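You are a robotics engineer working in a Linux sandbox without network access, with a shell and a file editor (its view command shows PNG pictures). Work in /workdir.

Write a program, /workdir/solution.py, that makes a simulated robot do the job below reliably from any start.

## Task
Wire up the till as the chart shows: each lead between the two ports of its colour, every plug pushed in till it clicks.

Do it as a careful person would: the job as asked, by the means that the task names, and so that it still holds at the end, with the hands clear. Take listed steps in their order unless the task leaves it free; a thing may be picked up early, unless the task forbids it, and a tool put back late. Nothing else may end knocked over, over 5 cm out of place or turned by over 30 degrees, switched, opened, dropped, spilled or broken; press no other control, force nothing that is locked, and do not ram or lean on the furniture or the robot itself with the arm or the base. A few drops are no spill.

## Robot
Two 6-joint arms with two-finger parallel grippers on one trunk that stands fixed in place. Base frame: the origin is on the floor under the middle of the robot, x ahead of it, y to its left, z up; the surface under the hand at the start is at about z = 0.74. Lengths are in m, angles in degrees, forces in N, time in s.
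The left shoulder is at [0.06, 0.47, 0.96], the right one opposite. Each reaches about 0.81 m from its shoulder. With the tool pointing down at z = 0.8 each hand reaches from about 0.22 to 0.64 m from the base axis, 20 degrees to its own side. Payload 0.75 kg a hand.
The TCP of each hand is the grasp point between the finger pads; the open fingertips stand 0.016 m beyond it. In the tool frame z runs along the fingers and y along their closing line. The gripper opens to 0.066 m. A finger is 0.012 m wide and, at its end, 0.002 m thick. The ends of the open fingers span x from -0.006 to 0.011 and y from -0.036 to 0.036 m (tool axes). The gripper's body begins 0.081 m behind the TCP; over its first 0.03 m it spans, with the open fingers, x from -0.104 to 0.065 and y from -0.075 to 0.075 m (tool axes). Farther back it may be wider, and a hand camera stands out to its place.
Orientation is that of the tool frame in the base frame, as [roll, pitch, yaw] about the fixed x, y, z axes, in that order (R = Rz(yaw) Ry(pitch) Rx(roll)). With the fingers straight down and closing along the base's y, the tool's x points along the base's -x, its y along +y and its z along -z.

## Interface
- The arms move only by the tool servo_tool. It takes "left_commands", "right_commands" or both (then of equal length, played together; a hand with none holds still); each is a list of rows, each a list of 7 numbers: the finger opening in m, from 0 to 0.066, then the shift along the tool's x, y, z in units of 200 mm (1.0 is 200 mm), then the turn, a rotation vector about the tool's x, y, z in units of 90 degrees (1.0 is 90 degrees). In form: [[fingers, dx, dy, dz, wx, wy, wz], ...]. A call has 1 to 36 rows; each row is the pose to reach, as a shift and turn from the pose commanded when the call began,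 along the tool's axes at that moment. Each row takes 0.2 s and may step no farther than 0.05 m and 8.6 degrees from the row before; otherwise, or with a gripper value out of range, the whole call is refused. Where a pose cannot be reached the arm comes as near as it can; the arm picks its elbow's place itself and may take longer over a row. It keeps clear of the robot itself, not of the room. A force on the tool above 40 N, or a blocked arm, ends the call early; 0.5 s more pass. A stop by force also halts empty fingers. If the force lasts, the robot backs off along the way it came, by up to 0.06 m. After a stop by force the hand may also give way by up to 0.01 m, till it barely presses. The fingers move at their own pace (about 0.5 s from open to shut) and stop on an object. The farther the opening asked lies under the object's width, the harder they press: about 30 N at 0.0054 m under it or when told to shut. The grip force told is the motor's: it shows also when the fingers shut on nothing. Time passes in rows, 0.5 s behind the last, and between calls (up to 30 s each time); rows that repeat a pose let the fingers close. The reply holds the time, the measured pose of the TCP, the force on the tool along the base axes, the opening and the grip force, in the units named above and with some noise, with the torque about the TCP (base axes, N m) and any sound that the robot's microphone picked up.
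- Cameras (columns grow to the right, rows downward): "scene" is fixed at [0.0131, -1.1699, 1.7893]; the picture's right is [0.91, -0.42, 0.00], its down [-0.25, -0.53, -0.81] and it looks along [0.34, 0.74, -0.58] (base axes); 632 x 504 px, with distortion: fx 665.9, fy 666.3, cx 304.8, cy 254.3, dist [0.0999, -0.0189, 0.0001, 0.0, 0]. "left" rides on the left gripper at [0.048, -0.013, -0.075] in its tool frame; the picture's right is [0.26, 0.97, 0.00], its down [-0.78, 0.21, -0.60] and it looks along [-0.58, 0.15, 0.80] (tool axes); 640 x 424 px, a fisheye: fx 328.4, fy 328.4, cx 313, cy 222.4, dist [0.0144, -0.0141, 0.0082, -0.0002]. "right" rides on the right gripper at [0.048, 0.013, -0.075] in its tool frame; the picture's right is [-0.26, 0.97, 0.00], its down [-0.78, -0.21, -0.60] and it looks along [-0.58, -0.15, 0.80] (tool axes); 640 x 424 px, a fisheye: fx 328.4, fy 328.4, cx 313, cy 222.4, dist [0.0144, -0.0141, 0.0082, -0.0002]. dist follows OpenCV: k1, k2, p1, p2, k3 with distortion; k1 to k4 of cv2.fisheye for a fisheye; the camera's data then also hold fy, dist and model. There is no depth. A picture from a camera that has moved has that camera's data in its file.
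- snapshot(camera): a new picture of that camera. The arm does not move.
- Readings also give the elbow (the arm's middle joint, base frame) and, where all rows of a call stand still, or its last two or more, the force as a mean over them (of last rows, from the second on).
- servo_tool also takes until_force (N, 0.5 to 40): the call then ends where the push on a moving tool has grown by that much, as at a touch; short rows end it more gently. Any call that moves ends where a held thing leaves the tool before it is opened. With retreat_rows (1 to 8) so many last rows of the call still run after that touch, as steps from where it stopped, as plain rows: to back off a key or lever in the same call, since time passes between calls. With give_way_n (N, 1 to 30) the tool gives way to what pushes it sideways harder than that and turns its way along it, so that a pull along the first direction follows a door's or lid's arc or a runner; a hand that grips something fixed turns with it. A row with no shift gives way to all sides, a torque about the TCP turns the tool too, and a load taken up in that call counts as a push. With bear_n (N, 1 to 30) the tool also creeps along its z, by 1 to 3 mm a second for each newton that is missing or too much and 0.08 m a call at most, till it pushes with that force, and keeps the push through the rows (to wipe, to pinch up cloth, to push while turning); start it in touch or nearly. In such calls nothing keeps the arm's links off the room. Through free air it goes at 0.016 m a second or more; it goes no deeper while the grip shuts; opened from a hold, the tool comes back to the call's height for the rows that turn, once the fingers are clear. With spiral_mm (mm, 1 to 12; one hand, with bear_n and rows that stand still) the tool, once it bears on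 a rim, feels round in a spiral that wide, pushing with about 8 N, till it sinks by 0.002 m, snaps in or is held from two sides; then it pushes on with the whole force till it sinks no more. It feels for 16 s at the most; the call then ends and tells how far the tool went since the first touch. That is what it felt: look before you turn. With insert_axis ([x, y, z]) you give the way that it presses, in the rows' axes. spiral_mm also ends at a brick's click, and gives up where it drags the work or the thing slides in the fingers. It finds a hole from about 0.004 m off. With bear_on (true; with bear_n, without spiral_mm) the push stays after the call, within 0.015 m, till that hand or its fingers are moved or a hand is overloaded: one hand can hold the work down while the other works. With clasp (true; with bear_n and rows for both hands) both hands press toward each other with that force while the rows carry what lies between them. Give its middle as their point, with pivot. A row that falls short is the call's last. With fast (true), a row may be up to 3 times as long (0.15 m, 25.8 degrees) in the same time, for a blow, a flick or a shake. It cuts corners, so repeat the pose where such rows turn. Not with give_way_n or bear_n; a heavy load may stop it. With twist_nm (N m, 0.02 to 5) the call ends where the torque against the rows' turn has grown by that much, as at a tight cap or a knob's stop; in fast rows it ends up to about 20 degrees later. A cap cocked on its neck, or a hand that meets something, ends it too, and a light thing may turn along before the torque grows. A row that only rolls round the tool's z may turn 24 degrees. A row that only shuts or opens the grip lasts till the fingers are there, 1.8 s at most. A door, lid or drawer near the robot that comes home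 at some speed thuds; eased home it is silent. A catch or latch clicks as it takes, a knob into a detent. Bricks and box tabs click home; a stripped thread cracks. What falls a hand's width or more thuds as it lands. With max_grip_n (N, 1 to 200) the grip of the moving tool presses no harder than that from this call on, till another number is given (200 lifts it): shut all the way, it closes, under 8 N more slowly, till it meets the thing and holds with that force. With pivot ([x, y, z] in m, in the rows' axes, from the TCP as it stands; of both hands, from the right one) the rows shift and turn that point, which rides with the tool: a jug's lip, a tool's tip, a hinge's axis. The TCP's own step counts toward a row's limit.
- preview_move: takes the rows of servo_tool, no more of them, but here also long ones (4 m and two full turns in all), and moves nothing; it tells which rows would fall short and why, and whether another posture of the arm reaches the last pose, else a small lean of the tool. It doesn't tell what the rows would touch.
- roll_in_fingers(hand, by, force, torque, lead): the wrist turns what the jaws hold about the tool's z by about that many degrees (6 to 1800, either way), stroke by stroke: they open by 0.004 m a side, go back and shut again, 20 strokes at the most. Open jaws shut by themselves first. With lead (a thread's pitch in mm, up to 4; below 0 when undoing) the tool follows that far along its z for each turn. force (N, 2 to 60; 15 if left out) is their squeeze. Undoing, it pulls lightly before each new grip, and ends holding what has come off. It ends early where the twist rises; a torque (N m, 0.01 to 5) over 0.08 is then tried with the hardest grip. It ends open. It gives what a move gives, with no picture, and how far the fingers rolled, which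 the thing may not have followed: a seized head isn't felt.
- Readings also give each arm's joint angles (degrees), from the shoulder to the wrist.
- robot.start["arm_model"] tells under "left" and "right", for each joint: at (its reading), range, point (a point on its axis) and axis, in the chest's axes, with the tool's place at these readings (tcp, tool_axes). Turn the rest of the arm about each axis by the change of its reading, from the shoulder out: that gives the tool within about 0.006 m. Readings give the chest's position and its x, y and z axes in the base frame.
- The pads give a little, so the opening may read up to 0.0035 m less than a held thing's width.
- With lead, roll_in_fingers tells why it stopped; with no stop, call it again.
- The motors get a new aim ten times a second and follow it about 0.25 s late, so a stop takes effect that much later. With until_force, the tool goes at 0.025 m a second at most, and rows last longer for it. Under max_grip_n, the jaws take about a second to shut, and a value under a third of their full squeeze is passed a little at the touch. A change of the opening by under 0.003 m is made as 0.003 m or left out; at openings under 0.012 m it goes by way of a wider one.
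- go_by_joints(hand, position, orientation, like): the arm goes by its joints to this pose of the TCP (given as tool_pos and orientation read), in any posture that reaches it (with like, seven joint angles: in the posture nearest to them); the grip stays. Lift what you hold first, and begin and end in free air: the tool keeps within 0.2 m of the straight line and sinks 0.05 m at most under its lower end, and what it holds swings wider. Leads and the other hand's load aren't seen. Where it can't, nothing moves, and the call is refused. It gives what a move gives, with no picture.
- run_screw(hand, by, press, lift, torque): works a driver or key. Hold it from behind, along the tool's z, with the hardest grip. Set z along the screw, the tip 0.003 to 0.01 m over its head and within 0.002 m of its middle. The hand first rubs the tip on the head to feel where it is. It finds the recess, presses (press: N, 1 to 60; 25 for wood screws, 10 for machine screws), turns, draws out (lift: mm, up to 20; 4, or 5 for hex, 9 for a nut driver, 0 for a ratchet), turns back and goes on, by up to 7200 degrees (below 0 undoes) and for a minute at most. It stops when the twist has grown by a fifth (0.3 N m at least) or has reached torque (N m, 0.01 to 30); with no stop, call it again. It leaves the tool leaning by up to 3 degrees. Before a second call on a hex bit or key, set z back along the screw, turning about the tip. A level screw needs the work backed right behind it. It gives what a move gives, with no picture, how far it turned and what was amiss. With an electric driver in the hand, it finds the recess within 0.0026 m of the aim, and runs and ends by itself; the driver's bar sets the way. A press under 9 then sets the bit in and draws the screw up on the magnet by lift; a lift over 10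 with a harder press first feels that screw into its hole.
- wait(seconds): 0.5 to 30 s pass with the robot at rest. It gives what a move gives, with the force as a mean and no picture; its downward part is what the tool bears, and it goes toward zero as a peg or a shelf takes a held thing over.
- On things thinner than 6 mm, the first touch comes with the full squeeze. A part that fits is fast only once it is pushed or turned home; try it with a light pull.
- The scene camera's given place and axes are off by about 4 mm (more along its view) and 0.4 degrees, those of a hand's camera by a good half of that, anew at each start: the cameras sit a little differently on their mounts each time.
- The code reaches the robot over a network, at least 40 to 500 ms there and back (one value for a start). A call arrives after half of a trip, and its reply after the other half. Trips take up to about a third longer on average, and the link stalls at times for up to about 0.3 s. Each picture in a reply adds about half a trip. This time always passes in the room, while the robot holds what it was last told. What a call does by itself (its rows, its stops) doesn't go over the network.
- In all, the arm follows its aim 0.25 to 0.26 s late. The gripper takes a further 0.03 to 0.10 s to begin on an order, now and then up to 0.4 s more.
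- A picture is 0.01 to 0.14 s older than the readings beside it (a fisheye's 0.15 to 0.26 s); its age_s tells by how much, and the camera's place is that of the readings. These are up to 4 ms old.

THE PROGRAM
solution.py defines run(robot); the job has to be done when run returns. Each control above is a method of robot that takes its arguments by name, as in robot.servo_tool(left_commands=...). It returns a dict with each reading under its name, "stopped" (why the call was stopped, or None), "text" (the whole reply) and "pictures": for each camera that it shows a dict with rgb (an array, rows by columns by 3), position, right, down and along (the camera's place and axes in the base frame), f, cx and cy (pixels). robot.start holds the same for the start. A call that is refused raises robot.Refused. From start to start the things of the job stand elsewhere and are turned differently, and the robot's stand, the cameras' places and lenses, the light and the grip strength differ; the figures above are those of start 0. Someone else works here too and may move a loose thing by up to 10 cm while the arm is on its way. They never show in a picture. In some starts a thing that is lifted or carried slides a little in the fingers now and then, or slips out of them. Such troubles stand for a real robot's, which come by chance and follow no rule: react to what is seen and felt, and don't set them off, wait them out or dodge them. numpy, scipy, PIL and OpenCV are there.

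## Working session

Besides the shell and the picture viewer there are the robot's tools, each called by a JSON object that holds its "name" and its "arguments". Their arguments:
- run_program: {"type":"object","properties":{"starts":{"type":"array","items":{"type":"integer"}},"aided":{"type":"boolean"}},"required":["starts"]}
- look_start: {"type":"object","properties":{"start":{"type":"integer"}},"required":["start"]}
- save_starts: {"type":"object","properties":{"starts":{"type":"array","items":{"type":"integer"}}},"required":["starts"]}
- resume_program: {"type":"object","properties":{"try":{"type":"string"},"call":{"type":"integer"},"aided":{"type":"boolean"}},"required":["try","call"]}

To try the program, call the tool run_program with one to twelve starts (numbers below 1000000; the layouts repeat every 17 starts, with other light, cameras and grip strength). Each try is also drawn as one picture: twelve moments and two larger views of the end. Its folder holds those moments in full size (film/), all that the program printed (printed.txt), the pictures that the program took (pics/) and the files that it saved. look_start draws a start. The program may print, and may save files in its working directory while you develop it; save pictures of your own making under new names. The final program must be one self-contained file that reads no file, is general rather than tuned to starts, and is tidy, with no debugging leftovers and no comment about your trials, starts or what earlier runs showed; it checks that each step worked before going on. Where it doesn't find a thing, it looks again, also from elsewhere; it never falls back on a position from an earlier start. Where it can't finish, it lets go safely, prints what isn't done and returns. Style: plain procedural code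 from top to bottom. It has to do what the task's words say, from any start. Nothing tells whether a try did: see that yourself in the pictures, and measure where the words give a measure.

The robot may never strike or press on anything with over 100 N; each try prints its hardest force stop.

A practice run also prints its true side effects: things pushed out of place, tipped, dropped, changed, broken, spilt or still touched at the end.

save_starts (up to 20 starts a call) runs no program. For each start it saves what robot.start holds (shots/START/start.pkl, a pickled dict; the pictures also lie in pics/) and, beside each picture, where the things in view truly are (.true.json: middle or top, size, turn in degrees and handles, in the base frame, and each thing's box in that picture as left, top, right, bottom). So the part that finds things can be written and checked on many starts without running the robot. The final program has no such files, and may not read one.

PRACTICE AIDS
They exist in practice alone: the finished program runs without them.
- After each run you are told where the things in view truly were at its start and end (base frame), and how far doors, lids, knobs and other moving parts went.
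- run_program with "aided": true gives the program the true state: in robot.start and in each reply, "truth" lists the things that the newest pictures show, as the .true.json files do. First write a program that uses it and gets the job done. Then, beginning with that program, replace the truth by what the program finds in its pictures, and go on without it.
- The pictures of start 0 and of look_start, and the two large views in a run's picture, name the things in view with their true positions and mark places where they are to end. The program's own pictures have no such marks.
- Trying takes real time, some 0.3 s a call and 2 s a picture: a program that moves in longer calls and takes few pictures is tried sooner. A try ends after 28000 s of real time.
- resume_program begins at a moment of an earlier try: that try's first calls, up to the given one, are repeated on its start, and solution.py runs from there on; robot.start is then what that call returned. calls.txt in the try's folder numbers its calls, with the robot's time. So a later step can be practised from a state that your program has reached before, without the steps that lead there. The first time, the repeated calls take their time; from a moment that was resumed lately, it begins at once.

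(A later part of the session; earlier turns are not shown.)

```bash
cd /workdir && ls . src dev && wc -l src/*.py && cat src/a_head.py src/b_vision.py
```

```text
.:
__pycache__
dev
out
pics
runs
shots
solution.py
src
start0

dev:
an.py
base.py
base2.py
build.sh
cam.py
col.py
e1.py
e2.py
e3.py
e4.py
e5.py
e6.py
e7.py
e8.py
e9.py
err0.py
full.py
geo.py
kin.py
lib.py
mont.py
p.sh
rec.py
sheet.py
t1.py
t10.py
t11.py
t12.py
t13.py
t14.py
t15.py
t16.py
t17.py
t18.py
t19.py
t2.py
t20.py
t21.py
t22.py
t23.py
t24.py
t25.py
t26.py
t27.py
t28.py
t29.py
t3.py
t30.py
t4.py
t5.py
t6.py
t7.py
t8.py
t9.py
trace.py
vis.py
x.py
zoom.py

src:
a_head.py
b_vision.py
c_motion.py
d_world.py
e_plan.py
f_act.py
g_main.py
  212 src/a_head.py
  350 src/b_vision.py
  111 src/c_motion.py
  165 src/d_world.py
  140 src/e_plan.py
  244 src/f_act.py
   68 src/g_main.py
 1290 total
"""Wire up the till: each of the four leads goes between the two ports of its colour."""
import itertools

import cv2
import numpy as np
from scipy import ndimage
from scipy.optimize import least_squares
from scipy.spatial.transform import Rotation

HANDS = ("left", "right")
COLOURS = ("yellow", "red", "blue", "green")
TABLE_Z = 0.74
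PORT_Z = 0.7853
RAD = np.pi / 180

# A plug's frame lies in the middle of its body: x toward the tip, y across its wide side.
BODY = {"yellow": (0.015, 0.0085, 0.0065), "red": (0.015, 0.0065, 0.0065),
        "blue": (0.015, 0.0085, 0.0065), "green": (0.015, 0.0105, 0.0065)}
TIP = {"yellow": 0.013, "red": 0.010, "blue": 0.009, "green": 0.009}
ROUNDING = 0.0023
BOOT = (0.010, 0.0046, 0.003)  # length, radius at the body, radius at the cord

# A port's frame lies in the middle of its coloured plate: x into the device, z up.
PLATE = (0.01485, 0.01085, 0.0036)  # half width, half height, corner radius
HOLE = {"yellow": (0.0073, 0.0054, 0.0002), "red": (0.0038, 0.0039, 0.0037),
        "blue": (0.0073, 0.0037, 0.0002), "green": (0.0084, 0.0038, 0.0002)}

# The devices from left to right, as on the chart. Ports: how far left of the middle of the face they lie.
# Boxes: from and to behind the face, half width, top.
DEVICES = {"cash drawer": {"ports": {"yellow": -0.085}, "boxes": [(0, 0.285, 0.125, 0.83)]},
           "printer": {"ports": {"yellow": 0.05, "red": 0.0, "blue": -0.05},
                       "boxes": [(0, 0.18, 0.08, 0.825), (0.028, 0.18, 0.068, 0.87)]},
           "till": {"ports": {"blue": 0.07, "red": 0.0, "green": -0.07},
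                    "boxes": [(0, 0.2, 0.12, 0.822), (0.1, 0.2, 0.125, 1.0)]},
           "scale": {"ports": {"green": 0.055}, "boxes": [(0, 0.2, 0.105, 0.836)]}}
DECK = (0.166, 0.833)  # front edge and top of the deck that carries the arms

WOOD = np.array([130.0, 104.0, 72.0])
HUE = {"yellow": (41, 66, 0.55), "red": (-18, 13, 0.42),  # from, to, least saturation
       "blue": (205, 240, 0.42), "green": (110, 165, 0.36)}
TINT = {"yellow": (0, 1, -1.2), "red": (1, -1.15, 0), "blue": (-0.5, -0.5, 1), "green": (-1, 1, 0)}

# By how much each joint reads beyond its aim after turning up, and after turning down.
LAG = np.array([[-0.14, -0.55, -0.42, -0.04, -0.05, -0.1], [0.14, 1.55, 0.4, 0.04, 0.22, 0.1]]) * RAD
STIFFNESS = np.array([170, 200, 370, 75, 160, 20])  # N m per radian
JOINT_RANGE = np.array([[-170, -100, 28, -110, 10, -168], [170, 67, 170, 110, 122, 168]])

PAD = np.array([0.003, 0.0, 0.012])  # the spot between the fingertips that holds a plug, in the tool's frame
SIDE = {"left": 1, "right": -1}
ORDER = ("yellow", "green", "red", "blue")

# Where the left hand looks from (x, y, z, heading, tilt); the right hand's posts are their mirror images.
POSTS = [(0.28, 0.03, 0.96, 0, -10), (0.31, 0.02, 0.88, -10, 20), (0.33, -0.02, 0.93, 60, 0),
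         (0.33, 0.28, 0.93, -60, 0), (0.31, 0.28, 0.88, 10, 20), (0.28, 0.25, 0.96, 0, -10),
         (0.3, 0.15, 0.9, 0, 25), (0.3, 0.36, 0.92, 20, 10), (0.26, 0.15, 0.93, 30, -20), (0.33, 0.14, 0.9, -30, 0)]
# Where the tip is aimed across a port, try after try.
AIM_OFFSETS = [(0, 0), (0, 0), (0, 0.0012), (0, -0.0012), (0.0012, 0), (-0.0012, 0), (0, 0.0022), (0, -0.0022)]

ARM = {}
FACES = {}  # each device's face, as a frame like that of a port
PORTS = [{"device": name, "colour": colour, "offset": offset, "wired": False, "tries": 0}
         for name, device in DEVICES.items() for colour, offset in device["ports"].items()]
LOOSE = {colour: [] for colour in COLOURS}  # the plugs on the table, the latest seen first
CELL = 0.002
GRID = np.stack(np.meshgrid(np.arange(0.1, 0.7, CELL), np.arange(-0.6, 0.6, CELL), TABLE_Z + 0.002, indexing="ij"), -1)[:, :, 0]
CORDS = np.zeros(GRID.shape[:2], int)  # for each cell of the table: 0, or the number of the colour lying there
MISSES = []  # grips that have failed, with the pose of the plug
HEARD = []


# ---------------------------------------------------------------- geometry

def rot_x(a):
    c, s = np.cos(a), np.sin(a)
    return np.array([[1, 0, 0], [0, c, -s], [0, s, c]])


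def rot_y(a):
    c, s = np.cos(a), np.sin(a)
    return np.array([[c, 0, s], [0, 1, 0], [-s, 0, c]])


def rot_z(a):
    c, s = np.cos(a), np.sin(a)
    return np.array([[c, -s, 0], [s, c, 0], [0, 0, 1]])


def frame(place=(0, 0, 0), turn=np.eye(3)):
    pose = np.eye(4)
    pose[:3, :3], pose[:3, 3] = turn, place
    return pose


def twist_frame(twist):
    return frame(twist[:3], cv2.Rodrigues(np.array(twist[3:], float))[0])


def frame_twist(pose):
    return np.r_[pose[:3, 3], Rotation.from_matrix(pose[:3, :3]).as_rotvec()]


def inverse(pose):
    return frame(-pose[:3, 3] @ pose[:3, :3], pose[:3, :3].T)


def shifted(pose, shift):
    """The pose moved along the base axes."""
    return frame(pose[:3, 3] + shift, pose[:3, :3])


def apply(pose, points):
    return points @ pose[:3, :3].T + pose[:3, 3]


def heading(pose):
    return np.arctan2(pose[1, 0], pose[0, 0])


def gap(a, b):
    return np.linalg.norm(a[:3, 3] - b[:3, 3])


def unit(v):
    return v / (np.linalg.norm(v, axis=-1, keepdims=True) + 1e-12)


# ---------------------------------------------------------------- the arms' kinematics

def read_pose(reply, hand):
    turn = Rotation.from_euler("xyz", reply[hand + "_orientation"], degrees=True)
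    return frame(reply[hand + "_tool_pos"], turn.as_matrix())


def camera_pose(picture):
    u, _, v = np.linalg.svd(np.array([picture["right"], picture["down"], picture["along"]]).T)
    return frame(picture["position"], u @ v)


def set_up_arm(start, hand):
    model = start["arm_model"][hand]
    shoulder, elbow, wrist = np.array(model["point"])[[1, 3, 5]]
    upper = elbow - shoulder
    arm = ARM[hand] = {
        "sign": np.sign(model["axis"][0][2]),
        "shoulder": shoulder + start["chest position"],
        "upper": np.linalg.norm(upper),
        "fore": np.linalg.norm(wrist - elbow),
        "tool": np.linalg.norm(model["tcp"] - wrist),
        "crank": np.arctan2(np.hypot(*upper[:2]), upper[2]) - model["at"][1] * RAD,
        "errors": np.zeros(17),
        "gain": wood_gain(start["pictures"][hand]["rgb"]),
        "opening": 0.066,
        "width": 0.066,
        "load": None,
        "aim": read_pose(start, hand),
        "way": np.ones(6)}
    arm["mount"] = inverse(arm["aim"]) @ camera_pose(start["pictures"][hand])
    arm["joints"] = joints_for(hand, arm["aim"])


def pose_for(hand, q):
    arm = ARM[hand]
    s, turn = arm["sign"], rot_z(arm["sign"] * q[0])
    place = arm["shoulder"] + (turn @ rot_y(q[1] + arm["crank"]))[:, 2] * arm["upper"]
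    turn = turn @ rot_y(q[1] + q[2])
    place = place + turn[:, 2] * arm["fore"]
    turn = turn @ rot_z(s * q[3]) @ rot_y(q[4]) @ rot_z(s * q[5])
    return frame(place + turn[:, 2] * arm["tool"], turn)


def joints_for(hand, pose):
    """Joint angles with the elbow up; beyond its reach the arm is stretched toward the pose."""
    arm = ARM[hand]
    s, a, b = arm["sign"], arm["upper"], arm["fore"]
    wrist = pose[:3, 3] - pose[:3, 2] * arm["tool"] - arm["shoulder"]
    waist = np.arctan2(wrist[1], wrist[0])
    bend = np.arccos(np.clip((wrist @ wrist - a * a - b * b) / (2 * a * b), -1, 1))
    lean = np.arctan2(np.hypot(*wrist[:2]), wrist[2]) - np.arctan2(b * np.sin(bend), a + b * np.cos(bend))
    m = (rot_z(waist) @ rot_y(lean + bend)).T @ pose[:3, :3]
    return np.array([s * waist, lean - arm["crank"], bend + arm["crank"], s * np.arctan2(m[1, 2], m[0, 2]),
                     np.arccos(np.clip(m[2, 2], -1, 1)), s * np.arctan2(m[2, 1], -m[2, 0])])


def base_error(hand, errors):
    shoulder = frame(ARM[hand]["shoulder"])
    return shoulder @ twist_frame(np.r_[errors[12:], 0]) @ inverse(shoulder)


def true_tool(hand, q=None, errors=None):
    """Where the tool really is at these readings. The errors: 6 joint offsets, 6 of the camera's mount, 5 of the base."""
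    q = ARM[hand]["joints"] if q is None else q
    errors = ARM[hand]["errors"] if errors is None else errors
    return base_error(hand, errors) @ pose_for(hand, q + errors[:6])


def true_camera(hand, q, errors=None):
    errors = ARM[hand]["errors"] if errors is None else errors
    return true_tool(hand, q, errors) @ ARM[hand]["mount"] @ twist_frame(errors[6:12])


def jacobian(hand, point):
    """How a point in the tool's frame moves with each joint."""
    q = ARM[hand]["joints"]
    return np.array([apply(true_tool(hand, q + d), point) - apply(true_tool(hand), point) for d in np.eye(6) * 1e-5]).T / 1e-5


def readings_for(hand, pose):
    """What the joints read when the tool really is at this pose."""
    errors = ARM[hand]["errors"]
    return joints_for(hand, inverse(base_error(hand, errors)) @ pose) - errors[:6]


# ---------------------------------------------------------------- pictures

def wood_gain(rgb):
    """Gains for red, green and blue that give the table top its usual colour."""
    hue, sat, value = cv2.split(cv2.cvtColor(np.float32(rgb) / 255, cv2.COLOR_RGB2HSV))
    wood = np.float32(rgb[(hue > 22) & (hue < 44) & (sat > 0.18) & (sat < 0.62) & (value > 0.25) & (value < 0.95)])
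    return WOOD / WOOD[1] / np.median(wood / wood[:, 1:2], axis=0) if len(wood) > 2000 else np.ones(3)


def fisheye(lens, angle):
    k, a2 = lens["dist"], angle * angle
    return 1 + a2 * (k[0] + a2 * (k[1] + a2 * (k[2] + a2 * k[3])))


def to_rays(lens, pixels):
    flat = (pixels - [lens["cx"], lens["cy"]]) / [lens["f"], lens["fy"]]
    angle = radius = np.linalg.norm(flat, axis=-1, keepdims=True)
    for _ in range(4):
        angle = radius / fisheye(lens, angle)
    return np.concatenate([unit(flat) * np.sin(angle), np.cos(angle)], axis=-1)


def to_pixels(lens, points):
    angle = np.arccos(np.clip(unit(points)[..., 2:], -1, 1))
    return unit(points[..., :2]) * angle * fisheye(lens, angle) * [lens["f"], lens["fy"]] + [lens["cx"], lens["cy"]]


def sample(image, pixels, outside=0.0):
    return ndimage.map_coordinates(np.float32(image), [pixels[..., 1], pixels[..., 0]], order=1, cval=outside)


def outline(image, mask, colour):
    """Points on the rim of a colour's patches, to a fraction of a pixel, with their outward directions."""
    rows, cols = np.nonzero(mask & ~ndimage.binary_erosion(mask, border_value=1))
    down, right = np.gradient(cv2.GaussianBlur(np.float32(mask), (0, 0), 1.2))
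    out = -np.c_[right[rows, cols], down[rows, cols]]
    keep = np.linalg.norm(out, axis=1) > 0.08
    points, out = np.c_[cols, rows][keep].astype(float), unit(out[keep])
    tint = cv2.GaussianBlur(image @ np.float32(TINT[colour]), (0, 0), 0.6)
    steps = np.linspace(-3, 3, 13)
    for _ in range(2):
        across = sample(tint, points[:, None] + steps[:, None] * out[:, None])
        low = across[:, -3:].mean(axis=1)
        rise = np.maximum(across[:, :3].mean(axis=1) - low, 1e-3)
        share = np.clip((across - low[:, None]) / rise[:, None], -0.1, 1.1)
        move = 0.5 * (share.sum(axis=1) - share[:, 0] / 2 - share[:, -1] / 2) - 3
        points = points + np.clip(move, -2, 2)[:, None] * out
    keep = (rise > 10) & (abs(move) < 0.7) & (points > 4).all(axis=1) & (points < np.array(mask.shape[::-1]) - 5).all(axis=1)
    return points[keep], out[keep]


def make_view(hand, picture):
    arm = ARM[hand]
    lens = {key: picture[key] for key in ("f", "fy", "cx", "cy", "dist")}
    image = np.float32(picture["rgb"] * arm["gain"])
    hue, sat, value = cv2.split(cv2.cvtColor(cv2.GaussianBlur(image, (0, 0), 0.7) / 255, cv2.COLOR_RGB2HSV))
    view = {"hand": hand, "lens": lens, "mask": {}, "edges": {}, "sat": sat, "value": value,
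            "wood": (hue > 20) & (hue < 46) & (sat > 0.28) & (value > 0.12),
            "joints": joints_for(hand, camera_pose(picture) @ inverse(arm["mount"]))}
    for colour, (first, last, least) in HUE.items():
        strength = sat * value * (((hue - first) % 360 < last - first) & (sat > least))
        mask = strength > np.maximum(0.07, 0.4 * cv2.dilate(strength, np.ones((11, 11))))
        points, out = outline(image, mask, colour)
        rays = to_rays(lens, points)
        view["mask"][colour] = mask
        view["edges"][colour] = rays, unit(to_rays(lens, points + out) - rays)
    view["camera"] = true_camera(hand, view["joints"])
    return view


# ---------------------------------------------------------------- fitting plugs and ports to outlines

def box_distance(points, half, rounding):
    over = abs(points) - np.array(half) + rounding
    return np.linalg.norm(np.maximum(over, 0), axis=-1) + np.minimum(over.max(axis=-1), 0) - rounding


def plug_distance(colour, points):
    behind = -points[..., 0] - BODY[colour][0]
    cone = np.hypot(points[..., 1], points[..., 2]) - BOOT[1] + (BOOT[1] - BOOT[2]) * behind / BOOT[0]
    boot = np.maximum(cone, np.maximum(behind - BOOT[0], -behind - 0.002))
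    return np.minimum(box_distance(points, BODY[colour], ROUNDING), boot)


def slope(distance, points):
    return unit(np.stack([distance(points + d) - distance(points - d) for d in np.eye(points.shape[1]) * 2e-4], axis=1))


def plug_rim(colour, eye, rays):
    """For each ray: by how much it misses the plug, where it comes nearest, and the outward direction there."""
    depth, span = -rays @ eye, 0.03
    for count in (21, 7, 7):
        trials = depth[:, None] + np.linspace(-span, span, count)
        miss = plug_distance(colour, eye + trials[..., None] * rays[:, None])
        depth, span = trials[np.arange(len(rays)), miss.argmin(axis=1)], 2 * span / (count - 1)
    points = eye + depth[:, None] * rays
    out = slope(lambda p: plug_distance(colour, p), points)
    out = unit(out - rays * np.sum(out * rays, axis=1, keepdims=True))
    on_plug = points[:, 0] > 0.002 - BODY[colour][0] - BOOT[0]
    return np.where(on_plug, miss.min(axis=1) + 0.0008 * depth, 1.0), points, out


def plate_distance(colour, points):
    return np.maximum(box_distance(points, PLATE[:2], PLATE[2]), -box_distance(points, HOLE[colour][:2], HOLE[colour][2]))


def plate_rim(colour, eye, rays):
    depth = -eye[0] / np.maximum(rays[:, 0], 1e-3)
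    points = eye + depth[:, None] * rays
    flat = np.c_[np.zeros(len(rays)), slope(lambda p: plate_distance(colour, p), points[:, 1:])]
    out = unit(np.cross(np.cross([1, 0, 0], flat), rays))
    lean = np.sum(out * flat, axis=1)
    return plate_distance(colour, points[:, 1:]) * abs(lean) - 0.0009 * depth, points, out * np.sign(lean)[:, None]


def fit(view, colour, rim, guess, spread, gates=(6, 4, 3, 2, 1.5, 1.5), start=None):
    """Moves a pose till its shape lies on the colour's outline. The spread tells how far (m) and by how
    many degrees it may be off the guess, along its own axes. Gives the pose and the length of rim matched (m)."""
    rays, outs = view["edges"][colour]
    pose = guess if start is None else start
    toward = apply(inverse(view["camera"]), pose[:3, 3])
    near = (np.linalg.norm(np.cross(rays, toward), axis=1) < 0.036) & (rays @ toward > 0)
    rays, outs = rays[near], outs[near]
    pixel = np.linalg.norm(toward) / view["lens"]["f"]
    firmness = 1 / (np.array(spread) * [1, 1, 1, RAD, RAD, RAD]) ** 2
    if len(rays) < 12:
        return pose, 0.0
    for gate in gates:
        camera = inverse(pose) @ view["camera"]
        miss, points, out = rim(colour, camera[:3, 3], rays @ camera[:3, :3].T)
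        agrees = np.sum(out * (outs @ camera[:3, :3].T), axis=1) > 0.7
        weight = agrees * np.clip(1 - (miss / pixel / gate) ** 2, 0, 1) ** 2
        rows = np.c_[out, np.cross(points, out)]
        weighted = rows.T * weight / (0.8 * pixel) ** 2
        off = frame_twist(inverse(guess) @ pose)
        pose = pose @ twist_frame(np.linalg.solve(weighted @ rows + np.diag(firmness), weighted @ miss - firmness * off))
    return pose, np.sum(weight > 0.2) * pixel


def plug_points(colour):
    """Points whose hulls make up a plug's body and its boot."""
    corners = np.array(np.meshgrid([-1, 1], [-1, 1], [-1, 1])).reshape(3, -1).T
    body = (corners[:, None] * (np.array(BODY[colour]) - 0.002 * (1 - np.eye(3)))).reshape(-1, 3)
    ring = np.array([[0, np.cos(a), np.sin(a)] for a in np.arange(8) * np.pi / 4])
    back = np.array([-BODY[colour][0], 0, 0])
    return body, np.vstack([back + ring * BOOT[1], back - [BOOT[0], 0, 0] + ring * BOOT[2]])


def lying_plug(colour, x, y, yaw, on_side):
    return frame([x, y, TABLE_Z + BODY[colour][1 if on_side else 2]], rot_z(yaw) @ rot_x(on_side * np.pi / 2))


def draw_hull(shape, pixels):
    canvas = np.zeros(shape, np.uint8)
    cv2.fillConvexPoly(canvas, cv2.convexHull(np.int32(np.round(pixels * 8))), 1, shift=3)
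    return canvas


def match_plug(view, colour, spot, free):
    """The likeliest poses of a plug lying near a spot on the table, by matching its silhouette to the free mask."""
    eye, step = view["camera"][:3, 3], 0.001
    along = unit(spot - eye)
    right = unit(np.cross(along, view["camera"][:3, 1]))
    axes = np.array([right, np.cross(along, right)])
    grid = (np.stack(np.meshgrid(np.arange(101), np.arange(101)), axis=-1) - 50) * step
    patch = sample(free, to_pixels(view["lens"], apply(inverse(view["camera"]), spot + grid @ axes)))
    found = []
    for on_side in (False, True)[:1 + (colour != "red")]:
        for yaw in np.arange(0, 360, 12) * RAD:
            pose = lying_plug(colour, *spot[:2], yaw, on_side)
            ways = [apply(pose, part) - eye for part in plug_points(colour)]
            body, boot = [draw_hull((71, 71), (w * ((spot - eye) @ along / (w @ along))[:, None]) @ axes.T / step + 35) for w in ways]
            whole = body | boot
            pattern = np.float32(whole) + 1.5 * (whole - body) - 0.8 * (cv2.dilate(whole, np.ones((7, 7))) - whole)
            _, score, _, best = cv2.minMaxLoc(cv2.matchTemplate(patch, np.float32(pattern), cv2.TM_CCORR))
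            way = spot + (np.array(best) - 15) * step @ axes - eye
            place = eye + way * (spot[2] - eye[2]) / way[2]
            found.append((score / pattern.clip(0).sum(), on_side, lying_plug(colour, *place[:2], yaw, on_side)))
    return sorted(found, key=lambda f: -f[0])


def plug_look(view, colour, pose):
    """How well a plug at this pose explains the picture: the share of its body and of its boot in its colour,
    the share of that colour where its metal tip would be, and its silhouette."""
    mask = view["mask"][colour]
    local = inverse(view["camera"]) @ pose
    body, boot = [draw_hull(mask.shape, to_pixels(view["lens"], apply(local, part))) > 0 for part in plug_points(colour)]
    return mask[body].sum() / max(body.sum(), 1), mask[boot & ~body].mean() if (boot & ~body).any() else 1.0, body | boot


def find_plugs(view, colour, rough=False):
    """The plugs of a colour that lie on the table, each as a dict with its pose. Rough: the camera's pose is still in doubt."""
    free = view["mask"][colour].copy()
    eye, turn = view["camera"][:3, 3], view["camera"][:3, :3]
    thickness = cv2.distanceTransform(np.uint8(free), cv2.DIST_L2, 5)
    rows, cols = np.nonzero((thickness > 2.5) & (thickness >= cv2.dilate(thickness, np.ones((7, 7)))))
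    rays = to_rays(view["lens"], np.c_[cols, rows].astype(float)) @ turn.T
    depth = (TABLE_Z + 0.0065 - eye[2]) / np.minimum(rays[:, 2], -1e-3)
    spots, radius = eye + rays * depth[:, None], thickness[rows, cols] * depth / view["lens"]["f"]
    likely = (radius > 0.0042) & (radius < 0.017) & (depth < 0.5) & (rays[:, 2] < -0.3) & (spots[:, 0] < 0.72)
    spread = (0.02, 0.02, 0.02, 4, 4, 20) if rough else (0.01, 0.01, 0.002, 4, 3, 20)
    plugs, tried = [], []
    for i in sorted(np.nonzero(likely)[0], key=lambda i: -radius[i]):
        if not free[rows[i], cols[i]] or any(np.linalg.norm(spots[i] - t) < 0.012 for t in tried):
            continue
        tried.append(spots[i])
        matches, fits = match_plug(view, colour, spots[i], free), []
        for score, on_side, guess in matches:
            if score < max(0.5, matches[0][0] - 0.12) or len(fits) == 4:
                break
            if any(on_side == f["on_side"] and guess[:3, 0] @ f["pose"][:3, 0] > 0.8 for f in fits):
                continue
            order = [0, 2, 1, 3, 5, 4] if on_side else range(6)
            pose, rim = fit(view, colour, plug_rim, guess, np.array(spread)[order])
            body, boot, shape = plug_look(view, colour, pose)
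            off = abs(pose[2, 3] - guess[2, 3]) / spread[2]
            fits.append({"colour": colour, "pose": pose, "on_side": on_side, "rim": rim, "filled": body, "shape": shape,
                         "merit": rim / 0.11 + body + 0.5 * boot - 0.02 * off ** 2 - 0.04 * on_side})
        best = max(fits, key=lambda f: f["merit"], default=None)
        if best and best["rim"] > 0.045 and best["filled"] > 0.7 and free[best["shape"]].mean() > 0.6:
            shape = best.pop("shape")
            free &= ~shape
            around = ndimage.binary_dilation(shape, iterations=6) & ~ndimage.binary_dilation(shape, iterations=2)
            if view["wood"][around].mean() > 0.35:
                plugs.append(best)
    return plugs


def find_ports(view, colour, rough=False):
    """The poses of the empty ports of a colour that are wholly in sight."""
    eye, turn = view["camera"][:3, 3], view["camera"][:3, :3]
    labels, _ = ndimage.label(view["mask"][colour])
    ports = []
    for label, box in enumerate(ndimage.find_objects(labels), 1):
        patch = labels[box] == label
        if not 80 < patch.sum() < 12000:
            continue
        pixels = np.argwhere(patch)[:, ::-1] + [box[1].start, box[0].start]
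        hull = cv2.convexHull(np.int32(pixels))
        area = cv2.contourArea(hull) + cv2.arcLength(hull, True) / 2
        ray = turn @ to_rays(view["lens"], pixels.mean(axis=0))
        if not 0.5 < patch.sum() / area < 0.99 or ray[0] < 0.2:
            continue
        fits = []
        for yaw in (0, -25 * RAD, 25 * RAD):
            facing = max(ray @ rot_z(yaw)[:, 0], 0.1)
            place = eye + ray * view["lens"]["f"] * np.sqrt(4 * PLATE[0] * PLATE[1] * facing / area)
            if abs(place[2] - PORT_Z) > 0.06 or not 0.3 < place[0] < 0.75:
                continue
            if not rough:
                place = eye + ray * (PORT_Z - eye[2]) / ray[2] if ray[2] < -0.25 else place
            spread = (0.03, 0.03, 0.03, 4, 4, 15) if rough else (0.02, 0.02, 0.002, 0.3, 0.3, 15)
            pose, rim = fit(view, colour, plate_rim, frame(place, rot_z(yaw)), spread, (8, 5, 3, 2, 1.5, 1.5))
            whole = (cv2.arcLength(hull, True) + 2 * np.sqrt(np.pi * max(area - patch.sum(), 0))) * gap(pose, view["camera"]) / view["lens"]["f"]
            fits.append((rim / whole, pose))
        share, pose = max(fits, key=lambda f: f[0], default=(0, None))
        if share > 0.55 and abs(pose[2, 3] - PORT_Z) < (0.04 if rough else 0.008) and plate_look(view, colour, pose):
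            ports.append(pose)
    return ports


def plate_look(view, colour, pose):
    """Whether the picture shows this colour all over the plate, but neither in its hole nor around it."""
    grid = np.array(np.meshgrid(np.linspace(-0.018, 0.018, 25), np.linspace(-0.014, 0.014, 21))).reshape(2, -1).T
    seen = sample(view["mask"][colour], to_pixels(view["lens"], apply(inverse(view["camera"]) @ pose, np.c_[np.zeros(len(grid)), grid])))
    distance, hole = plate_distance(colour, grid), box_distance(grid, HOLE[colour][:2], HOLE[colour][2]) < -0.0015
    return seen[distance < -0.0015].mean() > 0.88 and seen[hole].mean() < 0.5 and seen[(distance > 0.0015) & ~hole].mean() < 0.25


# ---------------------------------------------------------------- calibration

def group_sightings(views, rough):
    """Gathers what the views show into landmarks: (height, [(view, place in its camera's frame), ...])."""
    marks = []
    for view in views:
        view["camera"] = true_camera(view["hand"], view["joints"])
        for colour in COLOURS:
            sights = [("port", PORT_Z, pose) for pose in find_ports(view, colour, rough)]
            sights += [("plug", TABLE_Z + BODY[colour][1 if p["on_side"] else 2], p["pose"])
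                       for p in find_plugs(view, colour, rough) if p["filled"] > 0.88 and p["rim"] > 0.07]
            for kind, height, pose in sights:
                sight = (view, apply(inverse(view["camera"]), pose[:3, 3]))
                marks.append({"kind": (kind, colour), "height": height, "sights": [sight]})
    return marks


def mark_place(mark):
    return np.median([apply(true_camera(view["hand"], view["joints"]), local) for view, local in mark["sights"]], axis=0)


def merge_marks(marks, reach):
    """Joins sightings of one kind from different views, the nearest first."""
    marks = [dict(mark, place=mark_place(mark)) for mark in marks]
    while True:
        pairs = [(np.linalg.norm(a["place"] - b["place"]) / reach[a["kind"][0]], i, j)
                 for i, a in enumerate(marks) for j, b in enumerate(marks[:i])
                 if a["kind"] == b["kind"] and not any(u is v for u, _ in a["sights"] for v, _ in b["sights"])]
        if not pairs or min(pairs)[0] > 1:
            return marks
        _, i, j = min(pairs)
        other = marks.pop(i)
        marks[j]["sights"] = marks[j]["sights"] + other["sights"]
        marks[j]["place"] = mark_place(marks[j])


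def adjust(views, marks):
    """Finds the arms' errors that make all sightings of each landmark agree."""
    spread = np.r_[np.array([1, 0.7, 0.7, 3, 2, 3]) * RAD, [0.0012] * 3, [0.2 * RAD] * 3, [0.003] * 3, [0.4 * RAD] * 2]
    sights = [(k, next(i for i, v in enumerate(views) if v is view), local)
              for k, mark in enumerate(marks) for view, local in mark["sights"]]
    which, where, local = (np.array(column) for column in zip(*sights))
    heights = np.array([mark["height"] for mark in marks])
    sure = np.array([0.0005 if mark["kind"][0] == "port" else 0.001 for mark in marks])
    ranges = np.linalg.norm(local, axis=1, keepdims=True)
    ways = local / ranges

    def misfit(x):
        errors = dict(zip(HANDS, x.reshape(2, -1) * spread))
        cameras = np.array([true_camera(v["hand"], v["joints"], errors[v["hand"]]) for v in views])[where]
        places = np.einsum("nij,nj->ni", cameras[:, :3, :3], local) + cameras[:, :3, 3]
        along = np.einsum("nij,nj->ni", cameras[:, :3, :3], ways)
        outer = along[:, :, None] * along[:, None, :]
        root = (np.eye(3) - outer) / (0.0003 + 0.0015 * ranges[..., None]) + outer / (0.15 * ranges[..., None] ** 2)
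        info, pull = np.zeros((len(marks), 3, 3)), np.zeros((len(marks), 3))
        info[:, 2, 2], pull[:, 2] = 1 / sure ** 2, heights / sure ** 2
        np.add.at(info, which, root @ root)
        np.add.at(pull, which, np.einsum("nij,nj->ni", root @ root, places))
        best = np.linalg.solve(info, pull[..., None])[..., 0]
        return np.r_[np.einsum("nij,nj->ni", root, places - best[which]).ravel(), (best[:, 2] - heights) / sure, x]

    x = np.concatenate([ARM[hand]["errors"] / spread for hand in HANDS])
    for loss in ("soft_l1", "cauchy"):
        x = least_squares(misfit, x, loss=loss, f_scale=2.0, max_nfev=25).x
    for hand, errors in zip(HANDS, x.reshape(2, -1) * spread):
        ARM[hand]["errors"] = errors


def calibrate(views):
    """Works out the arms' errors from the plugs and ports in the views. Gives the landmarks."""
    sightings = group_sightings(views, True)
    adjust(views, sightings)
    adjust(views, merge_marks(sightings, {"port": 0.05, "plug": 0.015}))
    adjust(views, merge_marks(sightings, {"port": 0.03, "plug": 0.012}))
    marks = merge_marks(group_sightings(views, False), {"port": 0.02, "plug": 0.008})
    adjust(views, marks)
    for view in views:
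        view["camera"] = true_camera(view["hand"], view["joints"])
    return marks
```

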